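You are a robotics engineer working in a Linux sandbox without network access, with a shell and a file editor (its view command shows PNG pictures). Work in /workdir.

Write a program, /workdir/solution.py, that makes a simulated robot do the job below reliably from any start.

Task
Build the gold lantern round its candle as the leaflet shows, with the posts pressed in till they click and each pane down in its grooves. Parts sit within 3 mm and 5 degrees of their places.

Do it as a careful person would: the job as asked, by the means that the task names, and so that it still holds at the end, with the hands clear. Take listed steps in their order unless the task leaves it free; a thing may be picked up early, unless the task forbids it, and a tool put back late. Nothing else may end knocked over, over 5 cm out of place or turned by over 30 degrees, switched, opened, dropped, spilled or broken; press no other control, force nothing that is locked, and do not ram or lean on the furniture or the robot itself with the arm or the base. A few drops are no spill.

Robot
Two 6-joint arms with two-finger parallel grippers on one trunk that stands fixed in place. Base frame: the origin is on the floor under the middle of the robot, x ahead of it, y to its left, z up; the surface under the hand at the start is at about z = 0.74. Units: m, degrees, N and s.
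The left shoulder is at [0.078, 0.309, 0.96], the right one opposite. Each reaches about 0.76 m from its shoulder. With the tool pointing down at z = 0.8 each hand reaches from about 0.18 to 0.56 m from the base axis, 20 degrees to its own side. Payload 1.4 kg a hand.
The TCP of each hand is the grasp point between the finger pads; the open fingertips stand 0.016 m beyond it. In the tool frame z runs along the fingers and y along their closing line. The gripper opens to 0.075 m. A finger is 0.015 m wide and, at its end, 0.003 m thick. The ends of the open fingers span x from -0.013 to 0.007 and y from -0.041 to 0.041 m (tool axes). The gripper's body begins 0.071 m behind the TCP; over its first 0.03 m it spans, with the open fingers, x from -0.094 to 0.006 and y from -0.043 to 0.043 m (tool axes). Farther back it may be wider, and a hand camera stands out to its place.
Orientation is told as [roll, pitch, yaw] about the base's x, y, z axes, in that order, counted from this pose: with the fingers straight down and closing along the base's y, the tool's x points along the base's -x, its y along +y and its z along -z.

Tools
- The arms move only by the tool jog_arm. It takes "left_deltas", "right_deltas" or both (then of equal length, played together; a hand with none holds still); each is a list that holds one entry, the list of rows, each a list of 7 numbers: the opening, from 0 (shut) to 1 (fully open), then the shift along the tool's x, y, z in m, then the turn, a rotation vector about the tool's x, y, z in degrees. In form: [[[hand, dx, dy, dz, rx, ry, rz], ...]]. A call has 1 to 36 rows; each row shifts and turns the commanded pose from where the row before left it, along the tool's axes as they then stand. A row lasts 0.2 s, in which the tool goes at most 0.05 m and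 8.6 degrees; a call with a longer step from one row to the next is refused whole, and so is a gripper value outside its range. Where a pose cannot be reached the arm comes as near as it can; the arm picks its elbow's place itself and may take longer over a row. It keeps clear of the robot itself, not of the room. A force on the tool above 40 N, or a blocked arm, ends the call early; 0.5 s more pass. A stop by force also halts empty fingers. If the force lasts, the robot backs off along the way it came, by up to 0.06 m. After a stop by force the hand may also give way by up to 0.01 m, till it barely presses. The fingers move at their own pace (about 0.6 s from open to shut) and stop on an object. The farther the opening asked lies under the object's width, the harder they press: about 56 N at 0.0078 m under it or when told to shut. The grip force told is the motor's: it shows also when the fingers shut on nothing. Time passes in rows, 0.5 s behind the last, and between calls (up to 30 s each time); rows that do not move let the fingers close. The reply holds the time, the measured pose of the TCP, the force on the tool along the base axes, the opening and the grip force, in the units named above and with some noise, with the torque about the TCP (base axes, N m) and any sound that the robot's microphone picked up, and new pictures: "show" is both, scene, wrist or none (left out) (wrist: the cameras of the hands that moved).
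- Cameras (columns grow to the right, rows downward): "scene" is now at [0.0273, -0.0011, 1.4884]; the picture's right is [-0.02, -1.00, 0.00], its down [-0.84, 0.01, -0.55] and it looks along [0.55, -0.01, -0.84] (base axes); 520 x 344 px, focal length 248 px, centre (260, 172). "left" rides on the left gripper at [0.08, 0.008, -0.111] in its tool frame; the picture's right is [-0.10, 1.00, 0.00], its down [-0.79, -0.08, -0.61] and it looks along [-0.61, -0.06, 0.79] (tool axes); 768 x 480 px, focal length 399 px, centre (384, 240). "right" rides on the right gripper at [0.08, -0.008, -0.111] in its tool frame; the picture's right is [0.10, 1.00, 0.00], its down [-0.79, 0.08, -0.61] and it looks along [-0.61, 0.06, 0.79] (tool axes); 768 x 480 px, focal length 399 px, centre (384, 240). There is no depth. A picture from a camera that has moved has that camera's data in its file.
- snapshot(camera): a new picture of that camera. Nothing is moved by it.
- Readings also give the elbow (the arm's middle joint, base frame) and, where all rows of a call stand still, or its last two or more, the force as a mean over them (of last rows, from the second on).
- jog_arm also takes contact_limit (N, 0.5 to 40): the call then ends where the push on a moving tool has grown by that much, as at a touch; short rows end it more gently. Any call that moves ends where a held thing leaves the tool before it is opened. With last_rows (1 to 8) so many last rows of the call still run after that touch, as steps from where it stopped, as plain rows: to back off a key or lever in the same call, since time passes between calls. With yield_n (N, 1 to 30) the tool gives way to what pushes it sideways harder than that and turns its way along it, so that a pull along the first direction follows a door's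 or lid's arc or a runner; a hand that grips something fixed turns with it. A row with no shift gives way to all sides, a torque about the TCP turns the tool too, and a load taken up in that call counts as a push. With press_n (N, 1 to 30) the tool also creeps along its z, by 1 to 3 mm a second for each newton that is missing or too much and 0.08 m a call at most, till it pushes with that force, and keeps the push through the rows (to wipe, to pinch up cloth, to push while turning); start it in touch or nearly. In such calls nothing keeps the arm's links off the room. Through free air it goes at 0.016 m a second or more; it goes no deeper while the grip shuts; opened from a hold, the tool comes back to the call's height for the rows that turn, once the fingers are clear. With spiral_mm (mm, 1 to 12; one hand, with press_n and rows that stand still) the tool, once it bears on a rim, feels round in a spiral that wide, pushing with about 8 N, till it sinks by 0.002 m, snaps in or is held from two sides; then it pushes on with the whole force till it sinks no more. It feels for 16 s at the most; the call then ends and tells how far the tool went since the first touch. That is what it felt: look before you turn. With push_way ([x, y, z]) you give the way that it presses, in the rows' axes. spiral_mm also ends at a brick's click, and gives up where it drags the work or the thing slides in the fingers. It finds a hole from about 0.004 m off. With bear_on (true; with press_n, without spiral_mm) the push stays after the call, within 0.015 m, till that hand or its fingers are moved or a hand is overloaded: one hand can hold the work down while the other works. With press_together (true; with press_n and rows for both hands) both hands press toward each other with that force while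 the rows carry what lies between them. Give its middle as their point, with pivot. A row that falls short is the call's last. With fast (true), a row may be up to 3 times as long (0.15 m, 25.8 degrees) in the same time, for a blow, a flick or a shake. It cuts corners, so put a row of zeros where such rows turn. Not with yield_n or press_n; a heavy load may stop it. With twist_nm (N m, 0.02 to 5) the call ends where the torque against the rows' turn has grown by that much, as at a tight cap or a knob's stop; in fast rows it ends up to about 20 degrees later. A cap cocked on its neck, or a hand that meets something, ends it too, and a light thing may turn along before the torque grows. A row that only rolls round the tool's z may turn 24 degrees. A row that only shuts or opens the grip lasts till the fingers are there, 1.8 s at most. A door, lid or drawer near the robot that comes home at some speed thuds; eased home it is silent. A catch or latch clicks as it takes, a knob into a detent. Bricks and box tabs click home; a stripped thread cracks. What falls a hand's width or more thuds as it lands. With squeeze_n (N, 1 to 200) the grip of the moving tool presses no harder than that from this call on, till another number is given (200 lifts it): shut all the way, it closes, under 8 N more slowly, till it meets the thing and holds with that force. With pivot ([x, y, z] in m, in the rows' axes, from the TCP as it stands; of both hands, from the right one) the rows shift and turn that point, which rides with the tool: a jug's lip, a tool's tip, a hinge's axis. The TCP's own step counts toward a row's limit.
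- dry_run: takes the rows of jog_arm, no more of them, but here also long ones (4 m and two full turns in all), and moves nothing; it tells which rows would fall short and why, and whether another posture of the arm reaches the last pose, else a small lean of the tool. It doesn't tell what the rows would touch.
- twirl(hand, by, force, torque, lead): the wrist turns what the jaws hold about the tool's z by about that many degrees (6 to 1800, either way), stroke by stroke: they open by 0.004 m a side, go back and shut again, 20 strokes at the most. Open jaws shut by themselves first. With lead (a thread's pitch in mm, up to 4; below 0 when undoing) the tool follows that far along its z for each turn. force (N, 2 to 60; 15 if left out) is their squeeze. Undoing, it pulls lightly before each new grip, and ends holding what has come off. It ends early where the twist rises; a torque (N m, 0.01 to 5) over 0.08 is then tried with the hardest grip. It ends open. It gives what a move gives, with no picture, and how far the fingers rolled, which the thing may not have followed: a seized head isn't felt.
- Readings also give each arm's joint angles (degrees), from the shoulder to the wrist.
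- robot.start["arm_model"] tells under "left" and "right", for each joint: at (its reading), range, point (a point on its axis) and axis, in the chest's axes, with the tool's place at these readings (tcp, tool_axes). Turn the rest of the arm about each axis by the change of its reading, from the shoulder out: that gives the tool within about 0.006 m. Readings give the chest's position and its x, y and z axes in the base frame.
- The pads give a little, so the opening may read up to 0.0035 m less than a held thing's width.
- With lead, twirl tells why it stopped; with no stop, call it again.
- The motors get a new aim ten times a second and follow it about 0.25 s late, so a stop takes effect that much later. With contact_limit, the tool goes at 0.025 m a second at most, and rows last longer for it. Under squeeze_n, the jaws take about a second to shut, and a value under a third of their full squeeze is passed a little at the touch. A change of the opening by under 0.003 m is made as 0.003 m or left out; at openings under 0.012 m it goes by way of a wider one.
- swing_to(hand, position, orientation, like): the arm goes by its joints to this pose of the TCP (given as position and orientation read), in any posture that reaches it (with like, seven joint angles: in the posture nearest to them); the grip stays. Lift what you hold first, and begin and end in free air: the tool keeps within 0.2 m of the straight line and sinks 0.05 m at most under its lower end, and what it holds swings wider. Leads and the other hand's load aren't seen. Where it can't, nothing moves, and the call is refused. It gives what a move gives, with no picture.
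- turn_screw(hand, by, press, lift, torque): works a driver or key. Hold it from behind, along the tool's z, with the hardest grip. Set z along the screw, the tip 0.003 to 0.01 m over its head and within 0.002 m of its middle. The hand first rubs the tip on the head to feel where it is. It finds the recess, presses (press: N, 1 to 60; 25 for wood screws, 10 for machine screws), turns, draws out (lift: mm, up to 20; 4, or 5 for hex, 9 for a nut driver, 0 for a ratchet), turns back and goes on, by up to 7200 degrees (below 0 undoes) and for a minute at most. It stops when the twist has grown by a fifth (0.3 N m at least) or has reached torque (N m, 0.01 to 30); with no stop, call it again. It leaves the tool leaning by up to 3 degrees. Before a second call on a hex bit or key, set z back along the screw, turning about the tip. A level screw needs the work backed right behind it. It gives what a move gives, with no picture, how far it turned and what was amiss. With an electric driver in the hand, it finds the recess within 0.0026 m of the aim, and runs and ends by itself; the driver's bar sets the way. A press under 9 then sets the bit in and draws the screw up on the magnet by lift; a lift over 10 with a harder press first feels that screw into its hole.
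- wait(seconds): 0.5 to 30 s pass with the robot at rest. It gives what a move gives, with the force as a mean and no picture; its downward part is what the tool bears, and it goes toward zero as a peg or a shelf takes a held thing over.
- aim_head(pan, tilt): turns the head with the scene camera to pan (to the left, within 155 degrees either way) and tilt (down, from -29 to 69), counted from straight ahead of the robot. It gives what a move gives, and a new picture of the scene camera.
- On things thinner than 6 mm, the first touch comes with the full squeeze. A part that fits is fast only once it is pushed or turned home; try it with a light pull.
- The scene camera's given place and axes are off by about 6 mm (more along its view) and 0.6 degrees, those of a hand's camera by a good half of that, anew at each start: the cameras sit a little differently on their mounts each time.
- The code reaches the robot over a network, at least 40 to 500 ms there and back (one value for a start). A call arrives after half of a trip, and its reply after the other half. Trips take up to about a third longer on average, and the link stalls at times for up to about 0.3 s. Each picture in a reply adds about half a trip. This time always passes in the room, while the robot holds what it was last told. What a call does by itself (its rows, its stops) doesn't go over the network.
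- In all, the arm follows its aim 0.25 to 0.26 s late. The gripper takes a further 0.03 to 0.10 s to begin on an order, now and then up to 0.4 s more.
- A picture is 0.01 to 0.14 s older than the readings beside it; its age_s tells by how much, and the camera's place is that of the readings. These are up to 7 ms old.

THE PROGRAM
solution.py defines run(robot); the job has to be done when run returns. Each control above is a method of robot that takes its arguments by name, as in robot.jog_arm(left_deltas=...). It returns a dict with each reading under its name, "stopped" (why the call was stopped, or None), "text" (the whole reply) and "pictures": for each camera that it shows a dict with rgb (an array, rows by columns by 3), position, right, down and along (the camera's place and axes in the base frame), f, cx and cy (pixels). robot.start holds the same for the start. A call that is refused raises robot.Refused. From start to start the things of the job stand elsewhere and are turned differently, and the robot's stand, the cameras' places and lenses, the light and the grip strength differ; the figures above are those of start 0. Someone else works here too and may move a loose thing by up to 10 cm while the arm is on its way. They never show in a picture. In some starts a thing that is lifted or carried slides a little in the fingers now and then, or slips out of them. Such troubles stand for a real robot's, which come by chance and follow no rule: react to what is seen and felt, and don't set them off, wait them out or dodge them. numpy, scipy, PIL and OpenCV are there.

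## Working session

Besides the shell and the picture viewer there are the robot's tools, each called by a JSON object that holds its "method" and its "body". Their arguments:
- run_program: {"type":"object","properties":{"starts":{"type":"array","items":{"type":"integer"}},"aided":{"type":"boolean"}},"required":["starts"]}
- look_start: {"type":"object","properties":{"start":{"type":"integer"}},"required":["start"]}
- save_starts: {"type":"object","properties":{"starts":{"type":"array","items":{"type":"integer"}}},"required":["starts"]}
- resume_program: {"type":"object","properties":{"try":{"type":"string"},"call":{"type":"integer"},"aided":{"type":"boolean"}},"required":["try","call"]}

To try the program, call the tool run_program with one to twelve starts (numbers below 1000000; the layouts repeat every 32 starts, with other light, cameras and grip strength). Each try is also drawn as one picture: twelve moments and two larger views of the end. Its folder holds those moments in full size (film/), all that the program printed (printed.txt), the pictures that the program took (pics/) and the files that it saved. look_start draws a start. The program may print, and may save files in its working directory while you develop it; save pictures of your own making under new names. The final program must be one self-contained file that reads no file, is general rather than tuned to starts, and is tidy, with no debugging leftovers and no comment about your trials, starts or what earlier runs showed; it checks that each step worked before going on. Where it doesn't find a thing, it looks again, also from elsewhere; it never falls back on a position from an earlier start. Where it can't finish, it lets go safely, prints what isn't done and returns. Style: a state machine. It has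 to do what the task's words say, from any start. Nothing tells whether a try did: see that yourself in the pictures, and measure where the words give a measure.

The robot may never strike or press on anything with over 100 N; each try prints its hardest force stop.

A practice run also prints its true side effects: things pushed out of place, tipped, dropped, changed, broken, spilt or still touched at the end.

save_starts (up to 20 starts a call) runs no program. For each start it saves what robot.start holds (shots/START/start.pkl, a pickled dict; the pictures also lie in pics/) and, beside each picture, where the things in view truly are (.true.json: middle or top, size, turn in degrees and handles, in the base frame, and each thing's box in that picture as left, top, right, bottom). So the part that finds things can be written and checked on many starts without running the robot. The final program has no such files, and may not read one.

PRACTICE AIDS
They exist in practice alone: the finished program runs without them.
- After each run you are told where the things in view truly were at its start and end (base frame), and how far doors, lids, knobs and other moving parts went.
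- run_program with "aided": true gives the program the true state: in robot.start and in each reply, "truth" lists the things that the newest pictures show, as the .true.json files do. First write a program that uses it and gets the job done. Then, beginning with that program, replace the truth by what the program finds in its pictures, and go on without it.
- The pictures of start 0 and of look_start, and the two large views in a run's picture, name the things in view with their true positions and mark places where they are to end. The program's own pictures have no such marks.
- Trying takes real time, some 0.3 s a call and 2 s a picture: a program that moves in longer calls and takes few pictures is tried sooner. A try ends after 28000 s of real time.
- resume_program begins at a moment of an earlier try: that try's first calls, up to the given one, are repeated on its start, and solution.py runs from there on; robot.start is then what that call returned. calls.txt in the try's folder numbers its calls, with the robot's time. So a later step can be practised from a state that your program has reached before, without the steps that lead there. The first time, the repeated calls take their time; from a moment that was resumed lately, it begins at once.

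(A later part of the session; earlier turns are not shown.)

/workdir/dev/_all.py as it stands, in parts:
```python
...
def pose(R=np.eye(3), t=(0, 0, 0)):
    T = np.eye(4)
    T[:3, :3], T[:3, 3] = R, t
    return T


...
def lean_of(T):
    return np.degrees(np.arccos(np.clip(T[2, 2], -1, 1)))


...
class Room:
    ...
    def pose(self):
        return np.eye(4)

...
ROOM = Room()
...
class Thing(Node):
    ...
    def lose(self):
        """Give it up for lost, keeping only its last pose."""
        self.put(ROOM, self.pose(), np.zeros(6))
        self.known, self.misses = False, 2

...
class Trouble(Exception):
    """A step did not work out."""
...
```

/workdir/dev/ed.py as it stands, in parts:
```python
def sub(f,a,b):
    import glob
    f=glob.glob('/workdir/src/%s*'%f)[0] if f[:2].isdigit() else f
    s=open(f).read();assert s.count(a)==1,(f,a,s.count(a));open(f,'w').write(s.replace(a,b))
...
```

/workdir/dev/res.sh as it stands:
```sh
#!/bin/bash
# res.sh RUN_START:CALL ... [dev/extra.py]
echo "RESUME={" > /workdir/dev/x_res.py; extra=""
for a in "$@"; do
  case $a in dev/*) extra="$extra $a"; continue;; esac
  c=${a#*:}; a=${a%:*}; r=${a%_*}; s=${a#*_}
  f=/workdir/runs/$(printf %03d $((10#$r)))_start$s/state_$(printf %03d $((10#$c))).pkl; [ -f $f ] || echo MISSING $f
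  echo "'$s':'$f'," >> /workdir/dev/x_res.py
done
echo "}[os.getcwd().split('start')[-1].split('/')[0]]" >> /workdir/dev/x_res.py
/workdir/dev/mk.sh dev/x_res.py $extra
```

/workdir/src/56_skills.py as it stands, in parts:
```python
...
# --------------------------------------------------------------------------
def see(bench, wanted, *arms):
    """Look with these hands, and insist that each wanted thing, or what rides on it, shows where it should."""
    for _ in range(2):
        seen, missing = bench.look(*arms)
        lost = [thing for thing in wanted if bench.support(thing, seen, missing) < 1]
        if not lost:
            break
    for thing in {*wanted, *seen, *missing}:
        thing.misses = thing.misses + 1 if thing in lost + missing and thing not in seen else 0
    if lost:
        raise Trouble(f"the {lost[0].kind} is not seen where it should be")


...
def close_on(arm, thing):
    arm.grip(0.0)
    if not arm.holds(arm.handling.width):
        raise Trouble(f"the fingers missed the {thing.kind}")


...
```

```bash
cd /workdir; cat src/60_machine.py; cat dev/tail.py
```

```text
# --------------------------------------------------------------------------
# The state machine. Each state is a method that returns the next one.
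# --------------------------------------------------------------------------
TROUBLES_IN_A_ROW, TROUBLES_IN_ALL, REGRIPS, REARRANGEMENTS = 10, 40, (4, 7), 8


class Builder:
    def __init__(self, robot):
        self.robot, self.bench = robot, Bench(robot)
        self.done, self.sited, self.drawn = [], False, {}

    def run(self, state):
        troubles = 0
        while state:
            try:
                state = state()
            except (Trouble, self.robot.Refused) as trouble:
                print("Trouble:", trouble)
                troubles, self.bench.troubles = troubles + 1, self.bench.troubles + 1
                hopeful = self.bench.troubles < TROUBLES_IN_A_ROW and troubles < TROUBLES_IN_ALL
                state = self.recover if hopeful else self.give_up

    def survey(self):
        """Find what is not where it is believed to be: first with the hands where they are, then with them aside."""
        bench, before = self.bench, self.bench.base.pose()
        for aside in (False, True)[bench.edge is None:]:
            for arm in bench.arms[:2 * aside]:
                bench.park(arm)
            view = bench.scene_view()
            bench.edge = bench.edge or table_edge(view)
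            if aside and not any(map(bench.family, bench.arms)):
                bench.fixtures.update(**find_leaflet(view), **find_wall(view))
            seen, missing = bench.judge([view]) if bench.placed() else ([], [])
            for thing in bench.things:
                support, loose = bench.support(thing, seen, missing), thing.parent is ROOM
                if loose and thing.misses < 2 and (support > 0 or thing.kind in PERIODS and bench.search(thing, view)):
                    thing.loosen(thing.sigma * thing.misses)
                elif aside and (thing.misses > 1 or loose and support < 0):
                    if (thing not in self.done or thing is bench.candle) and thing.parent not in bench.arms:
                        thing.lose()
        if not bench.first_clue and bench.placed() == bench.things:
            bench.first_clue = Clue(bench, view)
        self.sited &= bool(distance(before, bench.base.pose()) < 0.025)
        for arm in bench.arms:
            bench.look(arm)
        return self.decide

    def decide(self):
        bench = self.bench
        if not all(thing.known for thing in bench.things):
            return self.find
        if bench.candle.misses > 2:
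            raise Trouble("the candle is no longer seen in its place")
        if not self.sited:
            return self.site_base
        for parts, state in (([bench.candle], self.set_candle), (bench.posts, self.set_post),
                             (bench.panes, self.set_pane), ([bench.roof], self.set_roof)):
            if any(part not in self.done for part in parts):
                return state
        return self.inspect

    def find(self):
        """Look for a lost thing from elsewhere."""
        thing = next(thing for thing in self.bench.things if not thing.known)
        for arm in self.bench.arms:
            self.bench.park(arm)
        hunt(self.bench, thing)
        if thing in self.done and thing.parent is ROOM:
            self.done.remove(thing)
        return self.decide

    def site_base(self):
        bench, base = self.bench, self.bench.base
        cost, site = best_site(bench, bench.family(base))
        if bench.candle.parent is ROOM and base.parent is ROOM:
            if best_site(bench, [base, bench.candle])[0] < cost - 0.3:
                return self.set_candle
        if base.parent is not ROOM or distance(site, base.pose()) > 0.001 and self.choose([base], ROOM, [site]):
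            job = self.fetch([base], ROOM, [site])
            lower_base(job)
            job.let_go()
        self.sited = True
        return self.decide

    def set_candle(self):
        job = self.fetch([self.bench.candle], self.bench.base, [CANDLE_PLACE])
        lower(job, 0.009)
        return self.finish(job)

    def set_post(self):
        job = self.fetch_next(self.bench.posts, SOCKETS, self.bench.left)
        if insert_post(job):
            self.progress(job.thing)
        job.let_go()
        return self.decide

    def set_pane(self):
        job = self.fetch_next(self.bench.panes, GROOVES, self.bench.right)
        slide_pane(job)
        return self.finish(job)

    def set_roof(self):
        job = self.fetch([self.bench.roof], self.bench.base, [ROOF_PLACE])
        lower_roof(job)
        return self.finish(job)

    def inspect(self):
        bench = self.bench
        for arm in bench.arms:
            bench.park(arm)
        if bench.roof in bench.judge([bench.scene_view()])[1]:
            self.done.remove(bench.roof)
            raise Trouble("the roof is not seen on the lantern")
        print("The lantern is built.")

    def recover(self):
        """Stop pushing, let go of what is not being carried, and get clear."""
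        bench = self.bench
        for arm in bench.arms:
            self.feel(arm)
            arm.relax()
            if not bench.family(arm) and arm.asked_opening == 0:
                arm.grip(arm.opening + 0.02)
            back_off(bench, arm)
        for arm in bench.arms:
            if any(thing.misses > 2 for thing in bench.family(arm)[:1]):
                bench.park(arm)
                self.release(arm)
        return self.find if any(thing.misses and not thing.known for thing in bench.things) else self.survey

    def give_up(self):
        """Put back what is in the hands, take them aside, and tell what is not done."""
        bench = self.bench
        for arm in bench.arms:
            for step in (self.feel, self.put_back, self.release, bench.park):
                try:
                    step(arm)
                except (Trouble, self.robot.Refused) as trouble:
                    print("Trouble:", trouble)
        left = [part.kind for part in (bench.candle, *bench.posts, *bench.panes, bench.roof) if part not in self.done]
        counts = [f"{kind} ({left.count(kind)})" for kind in dict.fromkeys(left)]
        print("Not done:", ", ".join(counts) or "the last check")

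    def feel(self, arm):
        """Check by the opening that a hand still has its load."""
        for thing in self.bench.family(arm)[:1]:
            if arm.holds(arm.handling.width):
                thing.loosen(SLACK[thing.kind] * 6 * thing.misses)
            else:
                print(f"The {thing.kind} has slipped out of the fingers.")
                thing.lose()
                arm.weight = 0.0

    def put_back(self, arm):
        for thing in self.bench.family(arm)[:1]:
            job = Carry(self.bench, thing, *arm.source)
            lower(job, DEPTHS.get(getattr(job.onto, "kind", None), 0.0))
            job.let_go()

    def release(self, arm):
        """Lower what is still held onto whatever is under it, and open the fingers."""
        load = self.bench.load(arm)
        if load:
            tools = np.array([shift(z=-k) @ arm.pose() for k in np.arange(0, 0.3, 0.004)])
            gaps = self.bench.obstacles(arm).gaps(arm_balls(arm.frames(arm.joints_for(tools)), arm.opening, load))
            arm.move(tools[np.argmax(gaps < 0.002)])
            arm.weight = 0.0
            self.bench.family(arm)[0].lose()
        if arm.asked_opening == 0:
            arm.grip(arm.opening + 0.02)
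            back_off(self.bench, arm)

    def progress(self, part):
        self.done.append(part)
        self.bench.troubles = 0
        for arm in self.bench.arms:
            arm.unreached.clear()

    def finish(self, job):
        job.let_go()
        if not job.seated():
            raise Trouble(f"the {job.thing.kind} does not sit in its place")
        self.progress(job.thing)
        return self.decide

    def choose(self, things, onto, places):
        """The easiest of these things to take to the first of these places that any can be taken to:
        (arm, thing, tool pose in its frame, place), or None."""
        arms = [arm for arm in self.bench.arms if not self.bench.family(arm)]
        for place in places if arms else ():
            options = [(*best_grip(self.bench, thing, onto.pose() @ place, arms), thing) for thing in things]
            cost, arm, hold, thing = min(options, key=lambda option: option[0])
            if cost < np.inf:
                return arm, thing, hold, place
        return None

    def fetch(self, things, onto, places):
        """Have one of these things in a hand, so held that it can be set in at one of these places."""
        bench, thing = self.bench, things[0]
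        if thing.parent in bench.arms and bench.troubles in REGRIPS:
            self.put_back(thing.parent)
        for count in itertools.count():
            if thing.parent in bench.arms:
                break
            choice = self.choose(things, onto, places)
            if choice:
                arm, thing, hold, place = choice
                take(bench, arm, thing, hold)
                places = [place] + places
            elif count < REARRANGEMENTS and handling_of(thing) is not HANDLING[thing.kind]:
                self.rearrange(thing, [onto.pose() @ place for place in places])
            else:
                raise Trouble(f"no hand can take a {thing.kind} to its place")
        for place in places:
            job = Carry(bench, thing, onto, place)
            if job.cost < np.inf:
                return job
        self.put_back(thing.parent)
        raise Trouble(f"the {thing.kind} cannot be set in as it was held")

    def rearrange(self, thing, goals):
        """One step to make a fallen thing easier to take: set it down elsewhere, slide it, or tip it up."""
        bench = self.bench
        flat = thing.kind == "pane" and face_of(thing)[2, 2] > 0.9
        cost, arm, hold, left, rest = [np.inf] * 5 if flat else best_rest(bench, thing, goals, bench.arms)
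        if cost < np.inf:
            take(bench, arm, thing, hold)
            job = Carry(bench, thing, ROOM, left)
            lower(job, 0.0)
            job.let_go(rest if thing is bench.roof else None)
        elif thing.kind == "pane":
            raise_pane(bench, thing, goals[0])
        elif thing.kind in PRESSING:
            slide_flat(bench, thing, best_clearing(bench, thing))
        else:
            raise Trouble(f"no hand can take the fallen {thing.kind}")

    def fetch_next(self, parts, places, arm):
        """Fetch the next post or pane: one that has strayed, else one from its block. The far places come first."""
        bench, base = self.bench, self.bench.base
        filled = [part.local[:3, 3] for part in parts if part.parent is base]
        places = [place for place in places if all(norm(place[:3, 3] - spot) > 0.01 for spot in filled)]
        places.sort(key=lambda place: bench.whim() / 4 - norm((base.pose() @ place)[:2, 3] - arm_foot(arm.side)[:2]))
        parts = [part for part in parts if part not in self.done]
        for part in parts:
            if part.parent is base:
                return self.fetch([part], base, [part.local] + places)
            if part.parent in (ROOM, *bench.arms):
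                return self.fetch([part], base, places)
        return self.fetch(self.bring_in_reach(parts, base.pose() @ places[0], arm), base, places)

    def bring_in_reach(self, parts, goal, arm):
        """Draw a block nearer if some of its parts are hard to take, and put it back
        for the last part. Gives the parts that may be taken now."""
        bench, block = self.bench, parts[0].parent
        if block not in self.drawn and len(parts) > 1:
            worst = max(best_grip(bench, part, goal, bench.arms)[0] for part in parts)
            cost, handle, way = best_draw(bench, arm, parts, goal) if worst > 1.6 + bench.troubles else [np.inf] * 3
            if cost < worst:
                self.drawn[block] = handle, block.point()
                drag_block(bench, arm, handle, way)
        if block in self.drawn:
            handle, home = self.drawn[block]
            if parts != [handle]:
                return [part for part in parts if part is not handle]
            for leeway in (LEEWAY, LEEWAY, LEEWAY + 0.01):
                way = (home - block.point()) * [1, 1, 0]
                short = way - unit(way) * leeway
                if norm(way) > leeway + 0.007 and best_drag(bench, arm, handle, short)[0] < np.inf:
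                    drag_block(bench, arm, handle, short)
        return parts


def run(robot):
    builder = Builder(robot)
    builder.run(builder.survey)

# ======================= development harness =======================
import pickle,time,os,sys
np.set_printoptions(precision=2,suppress=True,linewidth=170)
LOGF=open('log.txt','w',buffering=1)
def log(*a): print(*a,file=LOGF)
class Tap:
    def __init__(s,r): s.r=r;s.start=r.start;s.Refused=r.Refused;s.n=0;s.truth=None;s.last=None
    def __getattr__(s,name):
        f=getattr(s.r,name)
        def call(**k):
            rep=f(**k);s.n+=1;s.last=rep
            if 'truth' in rep: s.truth=rep['truth']
            if name in('snapshot','aim_head'): s.pics.append((len(s.pics),k.get('camera','scene')))
            elif name=='dry_run':
                if 'short' in rep['text']: log('%4d'%s.n,'t DRY',rep['text'][:200])
            elif name in('jog_arm','wait'):
                side='left' if 'left_deltas' in k else 'right';rows=np.array(k.get(side+'_deltas',[[[0]*7]])[0])
                extra=[x for x in rep['text'].split('\n') if not x.startswith(('left_','right_','chest','head','t:','right joints','left joints','The pict'))]
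                log('%4d'%s.n,'t%.1f'%rep['t'],side[0],len(rows),'rows sum',np.round(rows[:,1:4].sum(0)*1000,1),'at',np.round(np.array(rep[side+'_position'])*1000,1),'F',rep[side+'_ft_force'],'op',rep[side+'_opening'],rep['stopped'] or '',extra or '',{a:b for a,b in k.items() if 'deltas' not in a} or '')
            return rep
        return call
    pics=[]
def nodes_of(B): return B.things+B.arms+[a.camera for a in B.arms]+[B.head]
RIMS={'r':BY_THE_RIM}
def dump_state(B):
    N=nodes_of(B)
    return dict(fixtures=B.fixtures,edge=B.edge,first=B.first_clue and {k:(v if k!='view' else (v.f,v.centre,v.size)) for k,v in vars(B.first_clue).items()},b=B.belief.save(),n=[(None if n.parent is ROOM else N.index(n.parent),n.local,n.pivot,getattr(n,'known',None)) for n in N],sig=[(t.sigma,t.misses) for t in B.things],troubles=B.troubles,
      held=[([(tab,k) for tab in('HANDLING','FALLEN','RIMS') for k,h in globals()[tab].items() if h is a.handling],a.source and (None if a.source[0] is ROOM else N.index(a.source[0]),a.source[1])) for a in B.arms],
      arms=[{k:getattr(a,k) for k in('read','aim','lead','opening','asked_opening','told_mount','weight','lifted','posture','adrift','unreached')} for a in B.arms])
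def load_state(B,d):
    N=nodes_of(B);B.belief.restore(d['b']);B.edge=d.get('edge',.19);B.first_clue=None;B.fixtures=d.get('fixtures') or dict(d.get('leaflet',[]),platform=PLATFORM,wall=shift(y=1.05))
    if d.get('first'):
        c=B.first_clue=Clue.__new__(Clue);vars(c).update(d['first']);v=c.view=View.__new__(View);v.f,v.centre,v.size=d['first']['view']
    for n,(p,l,pv,kn) in zip(N,d['n']):
        n.parent=ROOM if p is None else N[p];n.local=l;n.pivot=pv if pv.ndim==2 else pose(t=pv)
        if kn is not None: n.known=kn
    for a,v in zip(B.arms,d['arms']): a.__dict__.update(v)
    for t,v in zip(B.things,d.get('sig',())): t.sigma,t.misses=v
    B.troubles=d.get('troubles',0)
    for a,(h,so) in zip(B.arms,d.get('held',())): a.handling=globals()[h[0][0]][h[0][1]] if h else None;a.source=so and (ROOM if so[0] is None else N[so[0]],so[1])
def label(B,t): return t.kind.replace(' block','B')+(str((B.posts+B.panes).index(t)%4) if t in B.posts+B.panes else '')
_judge=Bench.judge;_fit=Bench.fit
def fit_(B,views,things=None):
    B.last_fit=_fit(B,views,things);return B.last_fit
def judge_(B,views):
    t=time.process_time();before=dump_state(B);before['first']=None;old={th:th.pose() for th in B.placed()}
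    seen,missing=_judge(B,views);f=B.last_fit;R=B.robot
    pics=R.pics[-len(views):]
    for th in old:
        d=offset(inv(old[th])@th.pose()) if th.parent is ROOM else offset(inv(th.relative(before['b'][0][th.slots]))@th.relative(B.belief.x[th.slots]))
        if th.kind=='candle': d[5]=0
        if norm(d[:3])>2.5 or norm(d[3:])>2.5: log('     SHIFT',label(B,th),'in hand' if th.parent in B.arms else '',d)
    pickle.dump(dict(before=before,after=dict(dump_state(B),first=None),pics=pics),open('look_%03d.pkl'%R.n,'wb'))
    log('%4d'%R.n,'LOOK',' '.join(c[0] for _,c in pics),' '.join('%s:%d/%.2f'%(label(B,th),f.count(th),f.share(th)) for th in f.met if f.count(th)),'MISSING' if missing else '',[label(B,m) for m in missing] or '','%.1fs'%(time.process_time()-t))
    return seen,missing
Bench.judge=judge_;Bench.fit=fit_
_settle=Arm.settle
def settle_(a,goal,tol,part=np.eye(4)):
    n=a.robot.n;_settle(a,goal,tol,part)
    log('     settle',a.robot.n-n,'calls, left',offset(inv(goal@part)@a.pose()@part))
Arm.settle=settle_
_miss=miss
def miss(A,B):
    if sys._getframe(1).f_code.co_name=='align': log('     align',offset(inv(B)@A))
    return _miss(A,B)

_steer=Arm.steer
def steer_(a,goal,step=.008,thrust=0.):
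    _steer(a,goal,step,thrust);held=[t for t in BENCH[0].things if t.parent is a];part=inv(a.pose())@held[0].pose() if held else np.eye(4)
    G=goal@part;N=a.pose()@part
    log('       miss',(N[:3,3]-G[:3,3])*1000,rotvec(N[:3,:3]@G[:3,:3].T),'lead',((a.lead@a.read)[:3,3]-a.read[:3,3])*1000)
Arm.steer=steer_
BENCH=[]
_binit=Bench.__init__
def binit(B,robot): BENCH[:]=[B];_binit(B,robot)
Bench.__init__=binit


_try=Bench.try_poses
def try_(B,thing,views,guesses,needed):
    fits=[];f0=Bench.fit
    def ff(B,v,t=None): fits.append((f0(B,v,t),thing.pose()));return fits[-1][0]
    before=dump_state(B);Bench.fit=ff;r=_try(B,thing,views,guesses,needed);Bench.fit=f0
    if len(views)>1:
        pickle.dump(dict(before=before,after=dump_state(B),pics=B.robot.pics[-len(views):]),open('look_%03d.pkl'%(B.robot.n+5000),'wb'))
        for g,(f,T) in zip(guesses,fits): log('     TRY',label(B,thing),'%.2f'%g[0],'%d/%.2f'%(f.count(thing),f.share(thing)),'place' if g[1] is not ROOM else '',carry(T,Z*BODIES[thing.kind][1])*1000,T[:3,2])
        log('%4d'%B.robot.n,'t FOUND' if r else 't NOTFOUND',carry(thing.pose(),Z*BODIES[thing.kind][1])*1000,thing.pose()[:3,2])
    return r
Bench.try_poses=try_
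DROPS={}
_arrive=Carry.arrive
def arrive_(j):
    k=j.thing.kind;todo=DROPS.get(k)
    part=todo.pop(0) if todo else None
    if part is None: return _arrive(j)
    j.bench.park(j.bench.other(j.arm));a=j.arm
    aims=j.bench.route(a,j.tool(shift(z=j.handling.rise+.014))) or j.bench.route(a,j.tool(shift(z=j.handling.rise)))
    n=int(round(part*len(aims)))
    if n: a.send(aims[:n])
    a.grip(a.handling.opening+.02);a.send([a.aim]*3+[a.aim@shift(z=-.06)]);a.grip(0.0);log('%4d'%a.robot.n,'t DROPPED',k,j.thing.point()*1000)
    raise Trouble('dropped on purpose')
Carry.arrive=arrive_
_send=Arm.send;SENT=[]
def send_(a,aims,step=.045):
    _send(a,aims,step);SENT.append((a.robot.n,a.side,joint_angles(a.side,a.aim)[0],a.joints(),a.weight,a.halted));pickle.dump(SENT,open('sent.pkl','wb'))
Arm.send=send_
_let=Carry.let_go
def let_(j,*k):
    a=offset(j.away());_let(j,*k);log('   LEFT',label(j.bench,j.thing),j.arm.side,a,offset(j.away()))
Carry.let_go=let_
RESUME=None
def swap(v,f):
    if isinstance(v,(list,tuple,set)): return type(v)(swap(x,f) for x in v)
    if isinstance(v,dict): return {swap(k,f):swap(x,f) for k,x in v.items()}
    return f(v)
def plain(b): return swap({k:v for k,v in b.__dict__.items() if k not in('robot','bench')},lambda v:'#%d'%nodes_of(b.bench).index(v) if isinstance(v,Node) else v)
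def unplain(b,d): return swap(d,lambda v:nodes_of(b.bench)[int(v[1:])] if isinstance(v,str) and v[:1]=='#' else v)
def wrap_state(name):
    f=getattr(Builder,name)
    def g(b):
        log('%4d'%b.robot.n,'t STATE',name)
        pickle.dump((dump_state(b.bench),plain(b),name),open('state_%03d.pkl'%b.robot.n,'wb'))
        try: return f(b)
        except Exception as e:
            log('%4d'%b.robot.n,'t TROUBLE',repr(e));print(b.robot.n,name,end=' ');raise
    setattr(Builder,name,g)
for n_ in [n for n,f in Builder.__dict__.items() if callable(f) and n not in('__init__','run','decide') and f.__code__.co_argcount==1 and n.split('_')[0] in('survey','site','set','inspect','recover','draw','return','give','raise','right','find','regrip','mend')]: wrap_state(n_)
def run(robot):
    robot=Tap(robot);t0=time.time()
    if RESUME:
        st=robot.start;robot.start=pickle.load(open('/workdir/shots/0/start.pkl','rb'));b=Builder(robot);robot.start=st
        d,pl,name=pickle.load(open(RESUME,'rb'));load_state(b.bench,d);b.__dict__.update(unplain(b,pl));b.run(getattr(b,name))
    else:
        b=Builder(robot);b.run(b.survey)
    print('calls',robot.n,'pics',len(robot.pics),'real s',round(time.time()-t0),'cpu',round(time.process_time()))
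_best_stop=best_stop
def best_stop(B,p,goal):
    t=time.process_time();o=_best_stop(B,p,goal);F=face_of(p)
    log('     STOP','%.2f'%o[0],*(() if o[1] is None else (o[1].kind,o[2][:2,3]*1000,o[2][:2,1],o[3].side,o[4][:3,2],'station',o[5][:2,3]*1000,round(yaw_of(o[5])),'off',offset(inv(o[2]@BEFORE_STOP)@F))),'from',F[:3,3]*1000,round(yaw_of(F)),'%.1fs'%(time.process_time()-t));return o
```

```bash
cd /workdir; cat src/52_plan.py; grep -n -E "STATE|TROUBLE|STOOD|STANDING|FOUND|LOOK|LEFT" runs/068_start120/log.txt | awk -F: '$1>0' | sed -n '/ 49[0-9] /,$p' | cut -c1-220 | head -70
```

```text
# --------------------------------------------------------------------------
# Choosing grips, a place to watch from, and a site for the base
# --------------------------------------------------------------------------
PAD, DEEP = shift(-0.002, 0, 0.007), shift(-0.0035, 0, 0.0025)
SOCKETS = [spin(90 * k) @ shift(0.048, 0.048, 0.02) for k in range(4)]
GROOVES = [spin(90 * k) @ shift(0, 0.048, 0.02) for k in range(4)]
CANDLE_PLACE, ROOF_PLACE = shift(z=0.02), shift(z=0.132)
POST_HEIGHT = 0.12
DEPTHS = {"post block": 0.013, "pane block": 0.02}
LEEWAY = 0.03
JOSTLED = doubt(0.5, 0, 0, 0.5)
WEIGHTS = {"base": 7.0, "roof": 2.3, "candle": 0.7, "post": 0.5, "pane": 0.6}


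class Handling:
    """How a kind of thing is held. holds are (cost, tool pose in the thing's frame);
    the thing looks the same after a turn by period. Lengths are in m."""

    def __init__(self, holds, period, width, opening, back, lift, rise, push=0.0):
        self.costs, self.holds = (np.array(column) for column in zip(*holds))
        self.turns = turns(2, np.arange(0, 360, period))
        self.width, self.opening, self.back, self.lift, self.rise = width, opening, back, lift, rise
        self.push = push

    def tools(self, T):
        """Tool poses for each hold and each turn, with the thing at T."""
        return T @ self.turns @ self.holds[:, None]


def holds(point, yaws, tilts, best_tilt, at=PAD):
    return [(abs(tilt - best_tilt) / 60, tool_pose(point, yaw, tilt) @ inv(at)) for yaw in yaws for tilt in tilts]


HANDLING = {
    "candle": Handling(holds((0, 0, 0.045), [0], range(0, 66, 8), 16), 15, 0.04, 0.075, 0.055, 0.02, 0.025),
    "post": Handling(holds((0, 0, 0.087), [0], range(8, 56, 6), 22), 90, 0.018, 0.042, 0.055, 0.026, 0.026, 36),
    "pane": Handling(holds((0, 0, 0.096), [0], range(-30, 46, 5), 20), 180, 0.004, 0.026, 0.047, 0.028, 0.132),
    "roof": Handling(holds((0, 0, 0.058), range(0, 90, 15), range(0, 46, 9), 18, DEEP), 90,
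                     0.028, 0.06, 0.05, 0.02, 0.026),
    "base": Handling(holds((0, 0, 0.0225), range(0, 90, 15), range(0, 41, 8), 8, shift(0.004, 0, 0.016)), 90,
                     0.05, 0.075, 0.04, 0.008, 0.008),
}

FALLEN = {
    "candle": Handling(holds((0, 0, 0.04), [0], range(-176, 180, 8), 16), 15, 0.04, 0.07, 0.045, 0.02, 0.025),
    "post": Handling(holds((0, 0, 0.085), [0], range(-176, 180, 8), 22, shift(-0.002, 0, 0.012)),
                     90, 0.018, 0.038, 0.04, 0.026, 0.026),
    "pane": Handling(holds((0, 0, 0.098), [0], range(-60, 61, 10), 10)
                     + holds((-0.022, 0, 0.0585), [0], range(50, 131, 10), 100)
                     + holds((0.022, 0, 0.0585), [0], range(-130, -49, 10), -80), 180, 0.004, 0.04, 0.04, 0.028, 0.132),
    "roof": Handling(holds((0, 0, 0.058), range(0, 90, 15), range(-18, 64, 9), 18), 90,
                     0.028, 0.06, 0.045, 0.02, 0.026),
}
ROOF_SLOPE = pose(rot(Y * 111.7), (0.0578, 0, 0.0078))
BY_THE_RIM = Handling([(abs(tilt) / 60, ROOF_SLOPE @ tool_pose((0, 0, 0), yaw, tilt))
                       for yaw in (-90, 90) for tilt in range(-15, 31, 15)], 90, 0.0105, 0.04, 0.05, 0.02, 0.02)
UPSET = {"candle": [pose(rot(Y * 90), (-0.03, 0, 0.02))], "post": [pose(rot(Y * 90), (-0.055, 0, 0.009))],
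         "pane": [pose(rot(Y * 90), (-0.0585, 0, 0.0424)), pose(rot(X * 90), (0, 0.058, 0.002))],
         "roof": [pose(rot(Y * 133.1), (0.01, 0, 0.0537)), pose(rot(Y * 143), (0.01, 0, 0.0615)) @ spin(45)]}
PROPPED_ROOF = about((0.063, 0, 0), pose(rot(Y * 48)))


def handling_of(thing):
    if isinstance(thing.parent, Arm):
        return thing.parent.handling
    if thing.kind == "roof" and lean_of(thing.pose()) > 85:
        return BY_THE_RIM
    return FALLEN.get(thing.kind, HANDLING[thing.kind]) if lean_of(thing.pose()) > 15 else HANDLING[thing.kind]


def lift_of(thing):
    """How far a thing has to be lifted to come free."""
    handling = handling_of(thing)
    return handling.rise if getattr(thing.parent, "kind", None) == "base" else handling.lift


def ease(arm, handling, T, obstacles, lift, push=0.0):
    """For each hold and turn, from 1 down to 0 or less: how well the arm reaches a thing
    at T, shuts on it, pushes it down, lifts it and backs off from it, clear of the obstacles."""
    tools = handling.tools(T)
    flat = tools.reshape(-1, 4, 4)
    phases = np.stack([flat, flat @ shift(z=-handling.back), shift(z=lift) @ flat], 1)
    quality = np.full(len(flat), -1.0)
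    near = joint_room(joint_angles(arm.side, flat)) > -7
    if near.any():
        q = arm.joints_for(phases[near].reshape(-1, 4, 4))
        gaps = np.minimum(obstacles.gaps(arm_balls(arm.frames(q), handling.opening)),
                          body_gaps(arm.side, q, handling.opening) - 0.002)
        quality[near] = np.minimum((joint_room(q) - 1) / 20, (gaps - 0.002) / 0.012).reshape(-1, 3).min(1)
        shut = obstacles.gaps(arm_balls(arm.frames(q[::3]), handling.width))
        quality[near] = np.minimum(quality[near], np.where(shut < -0.001, -1, 1))
        if push:
            q = arm.bent(q[::3], -Z * push)
            gaps = body_gaps(arm.side, q, handling.width)
            quality[near] = np.minimum(quality[near], np.minimum(joint_room(q) / 8, gaps / 0.015))
    failures = sum((distance(phases, goal) < 0.03).any(1) for goal in arm.unreached)
    return (np.minimum(quality, 1) - 0.5 * failures).reshape(tools.shape[:2])


def strain(quality):
    return np.where(quality > 0, (1 - quality) ** 2 * 2, np.inf)


def best_grip(bench, thing, goal, arms):
    """The cheapest way to take a thing to a goal: (cost, arm, tool pose in the thing's frame)."""
    handling, options = handling_of(thing), []
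    for arm in arms:
        here, there = (bench.obstacles(arm, without, other_arm=False) for without in ([thing], bench.family(thing)))
        take = strain(ease(arm, handling, thing.pose(), here, lift_of(thing)))
        leave = strain(ease(arm, handling, goal, there, handling.rise, handling.push)).min(1)
        costs = take + (leave + handling.costs)[:, None] + bench.whim(take.shape)
        hold, turn = np.unravel_index(costs.argmin(), costs.shape)
        options.append((costs[hold, turn], arm, handling.turns[turn] @ handling.holds[hold]))
    return min(options, key=lambda option: option[0])


def best_turn(bench, arm, thing, goal, handling):
    """Of the poses at the goal that look alike, the easiest for a held thing, and its cost."""
    held = Handling([(0, inv(thing.pose()) @ arm.pose())], 360 / len(handling.turns), handling.width,
                    handling.opening, handling.back, handling.lift, handling.rise, handling.push)
    costs = strain(ease(arm, held, goal, bench.obstacles(arm, other_arm=False), held.rise, held.push) * 0.9 + 0.1)[0]
    costs = costs + 0.1 * distance(held.tools(goal)[0], arm.pose())
    return held.turns[costs.argmin()], costs.min()


def best_views(bench, arm, target, points, across=None, busy=None):
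    """A few tool poses from which the arm's camera sees points round a target well, if
    possible at right angles to a direction. busy gives tool poses and the load of
    the other arm, the first of them as it will stand for the picture."""
    obstacles, other = bench.obstacles(arm, other_arm=busy is None), bench.other(arm)
    screens = [(thing.shape, thing.pose(), -0.001) for thing in bench.placed() if thing.parent is not other]
    screens.append((PLATFORM_SHAPE, PLATFORM, 0.0))
    frames = other.frames(other.joints() if busy is None else other.joints_for(busy[0]))
    if busy is not None:
        obstacles.balls = shunned(arm_balls(frames, 0.045, busy[1]))
    screens += [(shape, frames[0, link], 0.0) for link, shape in LIMB_SHAPES.items()]
    screens.append((gripper_shape(other.side, other.opening)[0], frames[0, 6], 0.0))
    tools, merits = [], []
    for yaw, slope, span in itertools.product(range(-180, 180, 15), (16, 26, 37, 49, 62), (0.23, 0.28, 0.34, 0.42)):
        way = -tool_pose((0, 0, 0), yaw, 90 - slope)[:3, 2]
        T = tool_pose((0, 0, 0), yaw, 62 - slope)
        T[:3, 3] = target + way * span - T[:3, :3] @ arm.camera.local[:3, 3]
        tools.append(T)
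        merits.append((1.15 - (0 if across is None else (way @ across) ** 2)) * np.cos(np.radians(slope - 20)) / span)
    tools, merits = np.array(tools), np.array(merits) / (1 + bench.whim(len(merits)))
    near = joint_room(joint_angles(arm.side, tools)) > 8
    tools, merits = tools[near], merits[near]
    q = arm.joints_for(tools)
    rows = arm_balls(arm.frames(q), FULL_OPENING)
    inside = (np.abs(rows[..., :2]) + rows[..., 3:] < np.maximum((0.58, 0.56), np.abs(target[:2]))).all((1, 2))
    gaps = np.min([layer.gaps(rows) for layer in [obstacles] + bench.litter(arm)], 0)
    free = inside & (joint_room(q) > 4) & (outreach(arm.frames(q)) > 0.1) & (gaps > 0.018)
    own, best = gripper_shape(arm.side, FULL_OPENING)[0], [(0.0, None)] * 4
    for merit, T in sorted(zip(merits[free], tools[free]), key=lambda pair: -pair[0]):
        if merit <= best[-1][0]:
            break
        camera = T @ arm.camera.local
        seen = carry(inv(camera), points)
        shown = (np.abs(seen[:, :2]) < seen[:, 2:] * (0.9, 0.57)).all(1)
        shown &= ~hidden_by(screens + [(own, T, 0.003)], camera[:3, 3], points)
        merit *= shown.mean() ** 2 * (1 - 0.3 * min(1, float(distance(T, arm.pose())) / 0.3))
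        best = sorted(best + [(merit, T)], key=lambda pair: -pair[0])[:4]
    return [T for merit, T in best if merit > 0]


def site_cost(bench, site, movable):
    """How hard it would be to build on a base at this site; infinite if it cannot be done."""
    lantern = [("post", site @ socket) for socket in SOCKETS]
    cost = 0.0
    for arm, parts, places in ((bench.left, bench.posts, SOCKETS), (bench.right, bench.panes, GROOVES),
                               (bench.left, [bench.roof], [ROOF_PLACE])):
        handling, worst = HANDLING[parts[0].kind], 0.0
        obstacles = bench.obstacles(arm, movable + parts[:1] * (len(parts) == 1), other_arm=False)
        leave = [strain(ease(arm, handling, site @ place, obstacles, handling.rise, handling.push)).min(1)
                 for place in places]
        for part in (part for part in parts if part.placed() and part.parent is not bench.base):
            around = bench.obstacles(arm, movable + parts, other_arm=False)
            take = strain(ease(arm, handling, part.pose(), around, handling.lift)).min(1)
            if take.min() == np.inf:
                take = handling.costs
            else:
                around.things += lantern
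                take = strain(ease(arm, handling, part.pose(), around, handling.lift)).min(1)
            worst = max(worst, *[(take + place + handling.costs).min() for place in leave])
        cost += worst
    return cost


def best_site(bench, movable):
    """Where the base should stand, and the cost. Things in movable are not in the way."""
    here = standing(*bench.base.point()[:2], yaw_of(bench.base.pose()), TABLE)
    sites = np.array([standing(x, y, yaw, TABLE) for x, y, yaw in
                      lattice(np.arange(0.28, 0.45, 0.02), np.arange(-0.21, 0.1, 0.02), (-12, 3, 18))])
    sites = sites[bench.on_table(moved_balls(sites, BALLS["base"]))]
    gaps = bench.clutter(movable).gaps(moved_balls(sites, BALLS["base"]))
    guesses = np.linalg.norm(sites[:, :2, 3] - (0.33, -0.06), axis=1) * 4 + np.abs(sites[:, 1, 0] - 0.05) * 0.5
    guesses += np.where(gaps > 0.015, ramp(gaps, 0.05, 0.015) * 0.5, np.inf)
    best = (site_cost(bench, here, movable) - 0.2 + norm(here[:2, 3] - (0.33, -0.06)) * 4, here)
    for _ in range(12):
        k = guesses.argmin()
        if guesses[k] < best[0]:
            best = min(best, (guesses[k] + site_cost(bench, sites[k], movable), sites[k]), key=lambda pair: pair[0])
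        guesses[distance(sites, sites[k]) < 0.03] = np.inf
    return best


def best_drag(bench, arm, handle, way):
    """The cost and the grip for sliding a block this way by a part that stands in it."""
    block, handling = handle.parent, HANDLING[handle.kind]
    costs = handling.costs[:, None]
    for block.local in (pose(t=way) @ block.local, block.local):
        costs = costs + strain(ease(arm, handling, handle.pose(), bench.obstacles(arm, [handle], other_arm=False), 0))
    hold, turn = np.unravel_index(costs.argmin(), costs.shape)
    return costs.min(), handling.turns[turn] @ handling.holds[hold]


def best_draw(bench, arm, parts, goal):
    """How to draw a block nearer so that all its parts come in reach: the cost, the part
    to hold it by, and the shift. The block has to go most of the way back."""
    handle = min(parts, key=lambda part: norm(part.point()[:2] - arm_foot(arm.side)[:2]))
    block, options = handle.parent, [(np.inf, None, None)]
    home, start, others = block.local, block.pose(), bench.clutter(bench.family(block))
    inward = bearing(arm_foot(arm.side) - block.point())
    for turn, length in itertools.product(range(-45, 46, 15), np.arange(LEEWAY, 0.2, 0.025)):
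        way = heading(inward + turn) * length
        swept = moved_balls(np.array([pose(t=way * part) @ start for part in np.linspace(0, 1, 8)]), BALLS[block.kind])
        gaps, slip = others.gaps(swept), abs(way @ start[:3, 0]) * (handle.kind == "pane")
        if gaps.min() > min(0.012, gaps[0] - 0.001) and bench.on_table(swept[-1]) and slip < 0.04:
            cost = best_drag(bench, arm, handle, way)[0] / 2 + 3 * length + 25 * slip + abs(turn) / 200
            block.local = pose(t=way) @ home
            cost += max(best_grip(bench, part, goal, [arm])[0] for part in parts if part is not handle)
            block.local = pose(t=unit(way) * LEEWAY) @ home
            options.append((cost + min(best_grip(bench, handle, goal, [arm])[0], 4) / 4, handle, way))
            block.local = home
    return min(options, key=lambda option: option[0])


def best_rest(bench, thing, goals, arms):
    """A way to set a fallen thing down so that it can then be taken to one of the goals: (cost, arm, tool
    pose in the thing's frame, where to let it go, where it will rest). A roof is left to topple onto its
    skirt, and a pane is stood on its long edge."""
    others, now, options = bench.clutter([thing]), thing.local, [(np.inf,) + (None,) * 4]
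    ends = np.array([PROPPED_ROOF, np.eye(4)] if thing.kind == "roof" else UPSET[thing.kind][:1] * 2)
    for _ in range(600):
        left, rest = standing(*bench.random.uniform((0.28, -0.3, 0), (0.52, 0.35, 360)), TABLE) @ ends
        rows = moved_balls(rest, BALLS[thing.kind])
        if others.gaps(rows) > 0.025 and bench.on_table(rows - [0.03, 0, 0, 0]) and len(options) < 12:
            cost, arm, hold = best_grip(bench, thing, left, arms)
            if cost < np.inf:
                thing.local = rest @ inv(thing.pose()) @ now
                cost += min(best_grip(bench, thing, goal, arms)[0] for goal in goals) * 2
                thing.local = now
                options += [(cost, arm, hold, left, rest)] * bool(cost < np.inf)
    return min(options, key=lambda option: option[0])


663: 492 LOOK s l r base:153/0.93 roof:138/0.99 postB:130/0.98 paneB:141/0.98 candle:26/1.00 post0:255/0.91 post1:22/0.50 post2:19/0.74 post3:220/0.91 pane0:83/0.70 pane1:40/0.90 pane2:155/0.88   0.3s
670: 492 t FOUND [513.33  25.74 782.14] [ 0.77 -0.64 -0.  ]
671: 492 t STATE set_pane
674: 497 LOOK l base:19/0.95 paneB:92/0.96 post3:9/1.00 pane0:135/0.67 pane1:184/0.78 pane3:112/0.87   0.1s
680: 500 LOOK l base:8/1.00 postB:6/0.83 paneB:73/0.96 pane0:126/0.73 pane1:146/0.71 pane3:120/0.88   0.1s
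688: 504 LOOK l base:5/1.00 paneB:81/0.96 pane0:129/0.71 pane1:155/0.75 pane3:69/0.91   0.1s
690: 507 LOOK l base:45/0.87 paneB:90/0.98 candle:12/1.00 post0:87/0.90 post2:105/0.90 post3:127/0.91 pane1:16/0.44 pane2:61/0.85 pane3:69/0.91   0.1s
693: 509 LOOK l base:92/0.97 paneB:55/0.95 post0:128/0.88 post3:100/0.97 pane2:50/0.80 pane3:69/0.97   0.1s
699: 512 LOOK l base:90/0.98 paneB:53/0.98 post0:121/0.88 post3:87/0.99 pane2:41/0.71 pane3:68/0.99   0.1s
704: 516 LOOK l base:100/0.99 paneB:51/1.00 post0:134/0.82 post2:6/0.67 post3:82/0.96 pane0:20/0.85 pane1:25/0.68 pane2:87/0.78 MISSING ['pane3'] 0.4s
705: 517 LOOK l base:100/0.98 paneB:51/1.00 post0:134/0.81 post2:6/0.67 post3:82/0.96 pane0:20/0.80 pane1:25/0.60 pane2:88/0.74 MISSING ['pane3'] 0.3s
706: 517 t TROUBLE Trouble('the pane is not seen where it should be')
707: 517 t STATE recover
712: 520 t STATE survey
713: 522 LOOK s base:74/0.92 roof:48/1.00 postB:27/1.00 paneB:57/1.00 candle:14/1.00 post0:17/0.76 post1:15/0.53 post2:19/0.74 post3:20/0.65 pane0:38/0.89 pane1:42/0.74 pane2:4/1.00 pane3:48/0.65   0.1s
716: 526 LOOK s base:74/0.91 roof:49/1.00 postB:66/1.00 paneB:57/1.00 candle:14/1.00 post0:17/0.76 post1:15/0.53 post2:19/0.74 post3:20/0.70 pane0:38/0.89 pane1:42/0.76 pane2:4/1.00 pane3:55/0.75   0.3s
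717: 527 LOOK l roof:84/0.89 postB:136/1.00 MISSING ['pane3'] 0.3s
718: 528 LOOK r paneB:108/0.98 pane0:156/0.71 pane1:190/0.65   0.1s
719: 528 t STATE set_pane
722: 531 LOOK r base:126/0.94 postB:38/1.00 paneB:3/1.00 candle:9/0.89 post0:49/0.90 post1:3/1.00 post3:38/0.76 pane2:31/0.84 pane3:85/0.56   0.1s
730: 535 LOOK r base:90/0.97 postB:42/0.95 post0:56/0.95 post3:20/0.85 pane2:18/0.72 MISSING ['pane3'] 0.2s
731: 536 LOOK r base:90/0.96 postB:42/0.95 post0:56/0.96 post3:20/0.85 pane2:17/0.71 MISSING ['pane3'] 0.2s
732: 536 t TROUBLE Trouble('the pane is not seen where it should be')
733: 536 t STATE recover
740: 539 t STATE survey
741: 541 LOOK s base:75/0.92 roof:49/1.00 postB:66/1.00 paneB:46/1.00 candle:14/1.00 post0:17/0.76 post1:16/0.50 post2:19/0.74 post3:20/0.70 pane1:20/0.55 pane2:4/1.00 pane3:55/0.62   0.1s
743: 545 LOOK s base:75/0.91 roof:49/1.00 postB:66/1.00 paneB:56/1.00 candle:14/1.00 post0:17/0.76 post1:16/0.50 post2:19/0.74 post3:20/0.70 pane0:38/0.87 pane1:42/0.76 pane2:4/1.00 pane3:53/0.68   0.1s
744: 546 LOOK l roof:81/0.90 postB:138/1.00 MISSING ['pane3'] 0.2s
745: 547 LOOK r paneB:106/0.98 pane0:167/0.68 pane1:195/0.67   0.1s
746: 547 t STATE set_pane
748: 550 LOOK r base:122/0.95 postB:35/1.00 candle:7/0.71 post0:54/0.91 post3:36/0.75 pane2:33/0.79 pane3:94/0.57   0.1s
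755: 553 LOOK r base:78/0.96 postB:42/0.95 post0:56/0.96 post3:15/0.80 pane2:15/0.73 pane3:88/0.58   0.2s
760: 555 t TROUBLE Trouble('the fingers missed the pane')
761: 555 t STATE recover
771: 560 t STATE survey
772: 562 LOOK s base:76/0.89 roof:49/1.00 postB:66/1.00 paneB:47/1.00 candle:14/1.00 post0:17/0.76 post1:16/0.50 post2:19/0.74 post3:20/0.70 pane0:3/0.33 pane1:27/0.56 pane2:4/1.00 pane3:56/0.61   0.1s
774: 566 LOOK s base:76/0.88 roof:49/1.00 postB:66/1.00 paneB:56/1.00 candle:14/1.00 post0:17/0.76 post1:16/0.50 post2:19/0.74 post3:20/0.70 pane0:38/0.87 pane1:42/0.74 pane2:4/1.00 pane3:56/0.57   0.1s
775: 567 LOOK l roof:82/0.89 postB:139/1.00 MISSING ['pane3'] 0.2s
776: 568 LOOK r paneB:106/0.98 pane0:170/0.69 pane1:194/0.65   0.1s
777: 568 t STATE set_pane
780: 571 LOOK r base:121/0.97 postB:36/1.00 candle:6/0.83 post0:49/0.94 post3:34/0.71 pane2:30/0.83 pane3:85/0.55   0.2s
786: 574 LOOK r base:83/0.96 postB:45/0.96 post0:56/0.98 post3:15/0.87 pane2:16/0.94 MISSING ['pane3'] 0.2s
788: 575 LOOK r base:83/0.96 postB:44/0.95 post0:57/0.95 post3:15/0.87 pane2:15/0.87 pane3:92/0.58   0.2s
801: 581 t TROUBLE Trouble('the fingers missed the pane')
802: 581 t STATE recover
813: 587 t STATE survey
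814: 589 LOOK s base:76/0.89 roof:49/1.00 postB:66/1.00 paneB:48/1.00 candle:14/1.00 post0:17/0.76 post1:16/0.50 post2:19/0.74 post3:19/0.68 pane0:10/0.40 pane2:4/1.00 pane3:57/0.58 MISSING ['pane1'] 0.4s
817: 593 LOOK s base:76/0.89 roof:49/1.00 postB:66/1.00 paneB:56/0.98 candle:14/1.00 post0:17/0.76 post1:16/0.50 post2:19/0.74 post3:19/0.68 pane0:38/0.87 pane1:42/0.76 pane2:4/1.00 pane3:57/0.67   0.2s
818: 594 LOOK l roof:83/0.89 postB:139/1.00 MISSING ['pane3'] 0.2s
819: 595 LOOK r paneB:106/0.99 pane0:167/0.70 pane1:188/0.64   0.1s
820: 595 t STATE set_pane
823: 598 LOOK r base:126/0.90 postB:21/1.00 paneB:8/0.75 candle:5/0.60 post0:49/0.90 post3:52/0.81 pane2:25/0.80 pane3:70/0.86   0.1s
829: 601 LOOK r base:96/1.00 postB:26/0.96 post0:49/0.90 post3:29/0.86 pane2:13/0.62 pane3:67/0.64   0.1s
834: 603 t TROUBLE Trouble('the fingers missed the pane')
835: 603 t STATE recover
846: 609 t STATE survey
847: 611 LOOK s base:76/0.95 roof:49/1.00 postB:66/1.00 paneB:48/0.98 candle:14/1.00 post0:17/0.76 post1:16/0.50 post2:19/0.74 post3:19/0.68 pane0:5/0.80 pane1:26/0.62 pane2:4/1.00 pane3:55/0.71   0.1s
849: 615 LOOK s base:76/0.91 roof:49/1.00 postB:66/1.00 paneB:56/1.00 candle:14/1.00 post0:17/0.76 post1:16/0.50 post2:19/0.74 post3:19/0.68 pane0:38/0.89 pane1:42/0.76 pane2:4/1.00 pane3:55/0.65   0.1s
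850: 616 LOOK l roof:81/0.90 postB:138/1.00 MISSING ['pane3'] 0.2s
851: 617 LOOK r paneB:106/0.99 pane0:169/0.67 pane1:193/0.66   0.1s
852: 617 t STATE set_pane
854: 620 LOOK r base:126/0.90 postB:21/1.00 paneB:12/0.75 candle:5/0.60 post0:46/0.93 post3:52/0.79 pane2:19/0.84 pane3:68/0.84   0.1s
862: 624 LOOK r base:100/0.98 postB:26/0.96 post0:49/0.92 post3:31/0.97 pane2:13/0.62 pane3:69/0.65   0.1s
867: 626 t TROUBLE Trouble('the fingers missed the pane')
868: 626 t STATE recover
879: 632 t STATE survey
880: 634 LOOK s base:76/0.93 roof:49/1.00 postB:66/1.00 paneB:49/0.98 candle:14/1.00 post0:17/0.76 post1:16/0.50 post2:19/0.74 post3:19/0.68 pane0:6/0.67 pane1:29/0.62 pane2:4/1.00 pane3:55/0.65   0.1s
882: 638 LOOK s base:76/0.91 roof:49/1.00 postB:66/1.00 paneB:56/1.00 candle:14/1.00 post0:17/0.76 post1:16/0.50 post2:19/0.74 post3:19/0.68 pane0:38/0.89 pane1:42/0.76 pane2:4/1.00 pane3:55/0.69   0.1s
883: 639 LOOK l roof:81/0.90 postB:136/1.00 MISSING ['pane3'] 0.2s
884: 640 LOOK r paneB:105/0.98 pane0:168/0.71 pane1:195/0.66   0.1s
```

```bash
cd /workdir; cat dev/ed.py; grep -n "handling_of\|misses" src/*.py
```

```text
def sub(f,a,b):
    import glob
    f=glob.glob('/workdir/src/%s*'%f)[0] if f[:2].isdigit() else f
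    s=open(f).read();assert s.count(a)==1,(f,a,s.count(a));open(f,'w').write(s.replace(a,b))
def between(f,a,b,new):
    import glob
    f=glob.glob('/workdir/src/%s*'%f)[0] if f[:2].isdigit() else f
    s=open(f).read();assert s.count(a)==1,(f,a,s.count(a));i=s.index(a);j=s.index(b,i+1) if b else len(s);open(f,'w').write(s[:i]+new+s[j:])
src/28_belief.py:91:        self.known, self.sigma, self.misses = False, np.zeros(6), 0
src/28_belief.py:101:        self.known, self.misses = False, 2
src/52_plan.py:63:def handling_of(thing):
src/52_plan.py:73:    handling = handling_of(thing)
src/52_plan.py:106:    handling, options = handling_of(thing), []
src/56_skills.py:12:        thing.misses = thing.misses + 1 if thing in lost + missing and thing not in seen else 0
src/56_skills.py:38:    arm.handling = handling_of(thing)
src/58_hunt.py:171:            thing.misses = 0
src/60_machine.py:36:                if loose and thing.misses < 2 and (support > 0 or thing.kind in PERIODS and bench.search(thing, view)):
src/60_machine.py:37:                    thing.loosen(thing.sigma * thing.misses)
src/60_machine.py:38:                elif aside and (thing.misses > 1 or loose and support < 0):
src/60_machine.py:52:        if bench.candle.misses > 2:
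src/60_machine.py:126:            if any(thing.misses > 2 for thing in bench.family(arm)[:1]):
src/60_machine.py:129:        return self.find if any(thing.misses and not thing.known for thing in bench.things) else self.survey
src/60_machine.py:148:                thing.loosen(SLACK[thing.kind] * 6 * thing.misses)
src/60_machine.py:210:            elif count < REARRANGEMENTS and handling_of(thing) is not HANDLING[thing.kind]:
```

```bash
cd /workdir/dev; cat > e1.py <<'EOF'
from ed import *
sub('56','''def see(bench, wanted, *arms):''','''def miss_out(thing, trouble):
    """A thing is not where it was thought to be. If it had fallen, it has to be hunted anew."""
    if thing.parent is ROOM and lean_of(thing.pose()) > 15:
        thing.lose()
    raise Trouble(trouble)


def see(bench, wanted, *arms):''')
sub('56','''        raise Trouble(f"the {lost[0].kind} is not seen where it should be")''','''        miss_out(lost[0], f"the {lost[0].kind} is not seen where it should be")''')
sub('56','''        raise Trouble(f"the fingers missed the {thing.kind}")''','''        miss_out(thing, f"the fingers missed the {thing.kind}")''')
EOF
python e1.py; cd ..; sed -i 's/miss_out/report_absent/g' src/56_skills.py; grep -n report_absent src/*.py; ls runs/068_start120/state_49* runs/068_start115/state_8*; dev/res.sh 068_120:492 && echo ok
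```

```text
src/56_skills.py:4:def report_absent(thing, trouble):
src/56_skills.py:21:        report_absent(lost[0], f"the {lost[0].kind} is not seen where it should be")
src/56_skills.py:38:        report_absent(thing, f"the fingers missed the {thing.kind}")
runs/068_start115/state_817.pkl
runs/068_start115/state_818.pkl
runs/068_start115/state_826.pkl
runs/068_start115/state_835.pkl
runs/068_start115/state_841.pkl
runs/068_start115/state_849.pkl
runs/068_start115/state_857.pkl
runs/068_start115/state_861.pkl
runs/068_start115/state_869.pkl
runs/068_start115/state_878.pkl
runs/068_start115/state_884.pkl
runs/068_start115/state_892.pkl
runs/068_start120/state_492.pkl
ok
```

```bash
cd /workdir; grep -E "STATE|TROUBLE|STOOD|STANDING|FOUND|LEFT" runs/068_start115/log.txt | tail -60 | head -36 | cut -c1-200
```

```text
 481 t TROUBLE Trouble('the pane is not seen where it should be')
 481 t STATE recover
 484 t STATE survey
 492 t STATE find
 504 t FOUND [ 315.35 -277.59  741.29] [ 0.2  -0.98 -0.01]
 504 t STATE set_pane
   LEFT pane2 right [ 0.87  0.18 -0.32 -0.08 -0.08  0.05] [ 0.27  0.46 -0.02 -0.08 -0.02 -0.21]
 575 t STANDING
   LEFT pane1 right [-0.92 -1.34 -1.73  0.06  0.29 -0.01] [-1.55 -0.55  0.01  0.01 -0.   -1.15]
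   LEFT pane1 right [ 2.5   0.24  1.41 -0.17 -0.5   0.18] [ 3.88  1.15  0.    0.01  0.   -0.22]
 624 t STOOD [ 307.56 -213.28  782.4 ] [-0.24  0.97 -0.  ]
 624 t STATE find
 638 t FOUND [ 309.01 -213.8   782.14] [ 0.24 -0.97 -0.01]
 638 t STATE set_pane
   LEFT pane1 right [ 0.51 -0.24  2.66  0.11  0.03 -0.22] [-0.25  0.07 -0.12 -0.07 -0.04  0.29]
 721 t STANDING
   LEFT pane0 right [ 1.69  0.04  2.58 -0.    0.16  0.11] [ 1.21  2.87  0.    0.01 -0.   -0.33]
   LEFT pane0 right [-1.4   0.05  3.39  0.2   0.08  0.13] [-0.95 -0.34  0.    0.01  0.   -1.01]
 774 t STOOD [ 386.32 -250.34  782.4 ] [-0.71 -0.71 -0.  ]
 774 t STATE find
 786 t FOUND [ 386.5  -251.51  781.67] [ 0.71  0.7  -0.01]
 786 t STATE set_pane
 817 t TROUBLE Trouble('the pane is not seen where it should be')
 817 t STATE recover
 818 t STATE survey
 826 t STATE set_pane
 835 t TROUBLE Trouble('the fingers missed the pane')
 835 t STATE recover
 841 t STATE survey
 849 t STATE set_pane
 857 t TROUBLE Trouble('the pane is not seen where it should be')
 857 t STATE recover
 861 t STATE survey
 869 t STATE set_pane
 878 t TROUBLE Trouble('the fingers missed the pane')
 878 t STATE recover
```

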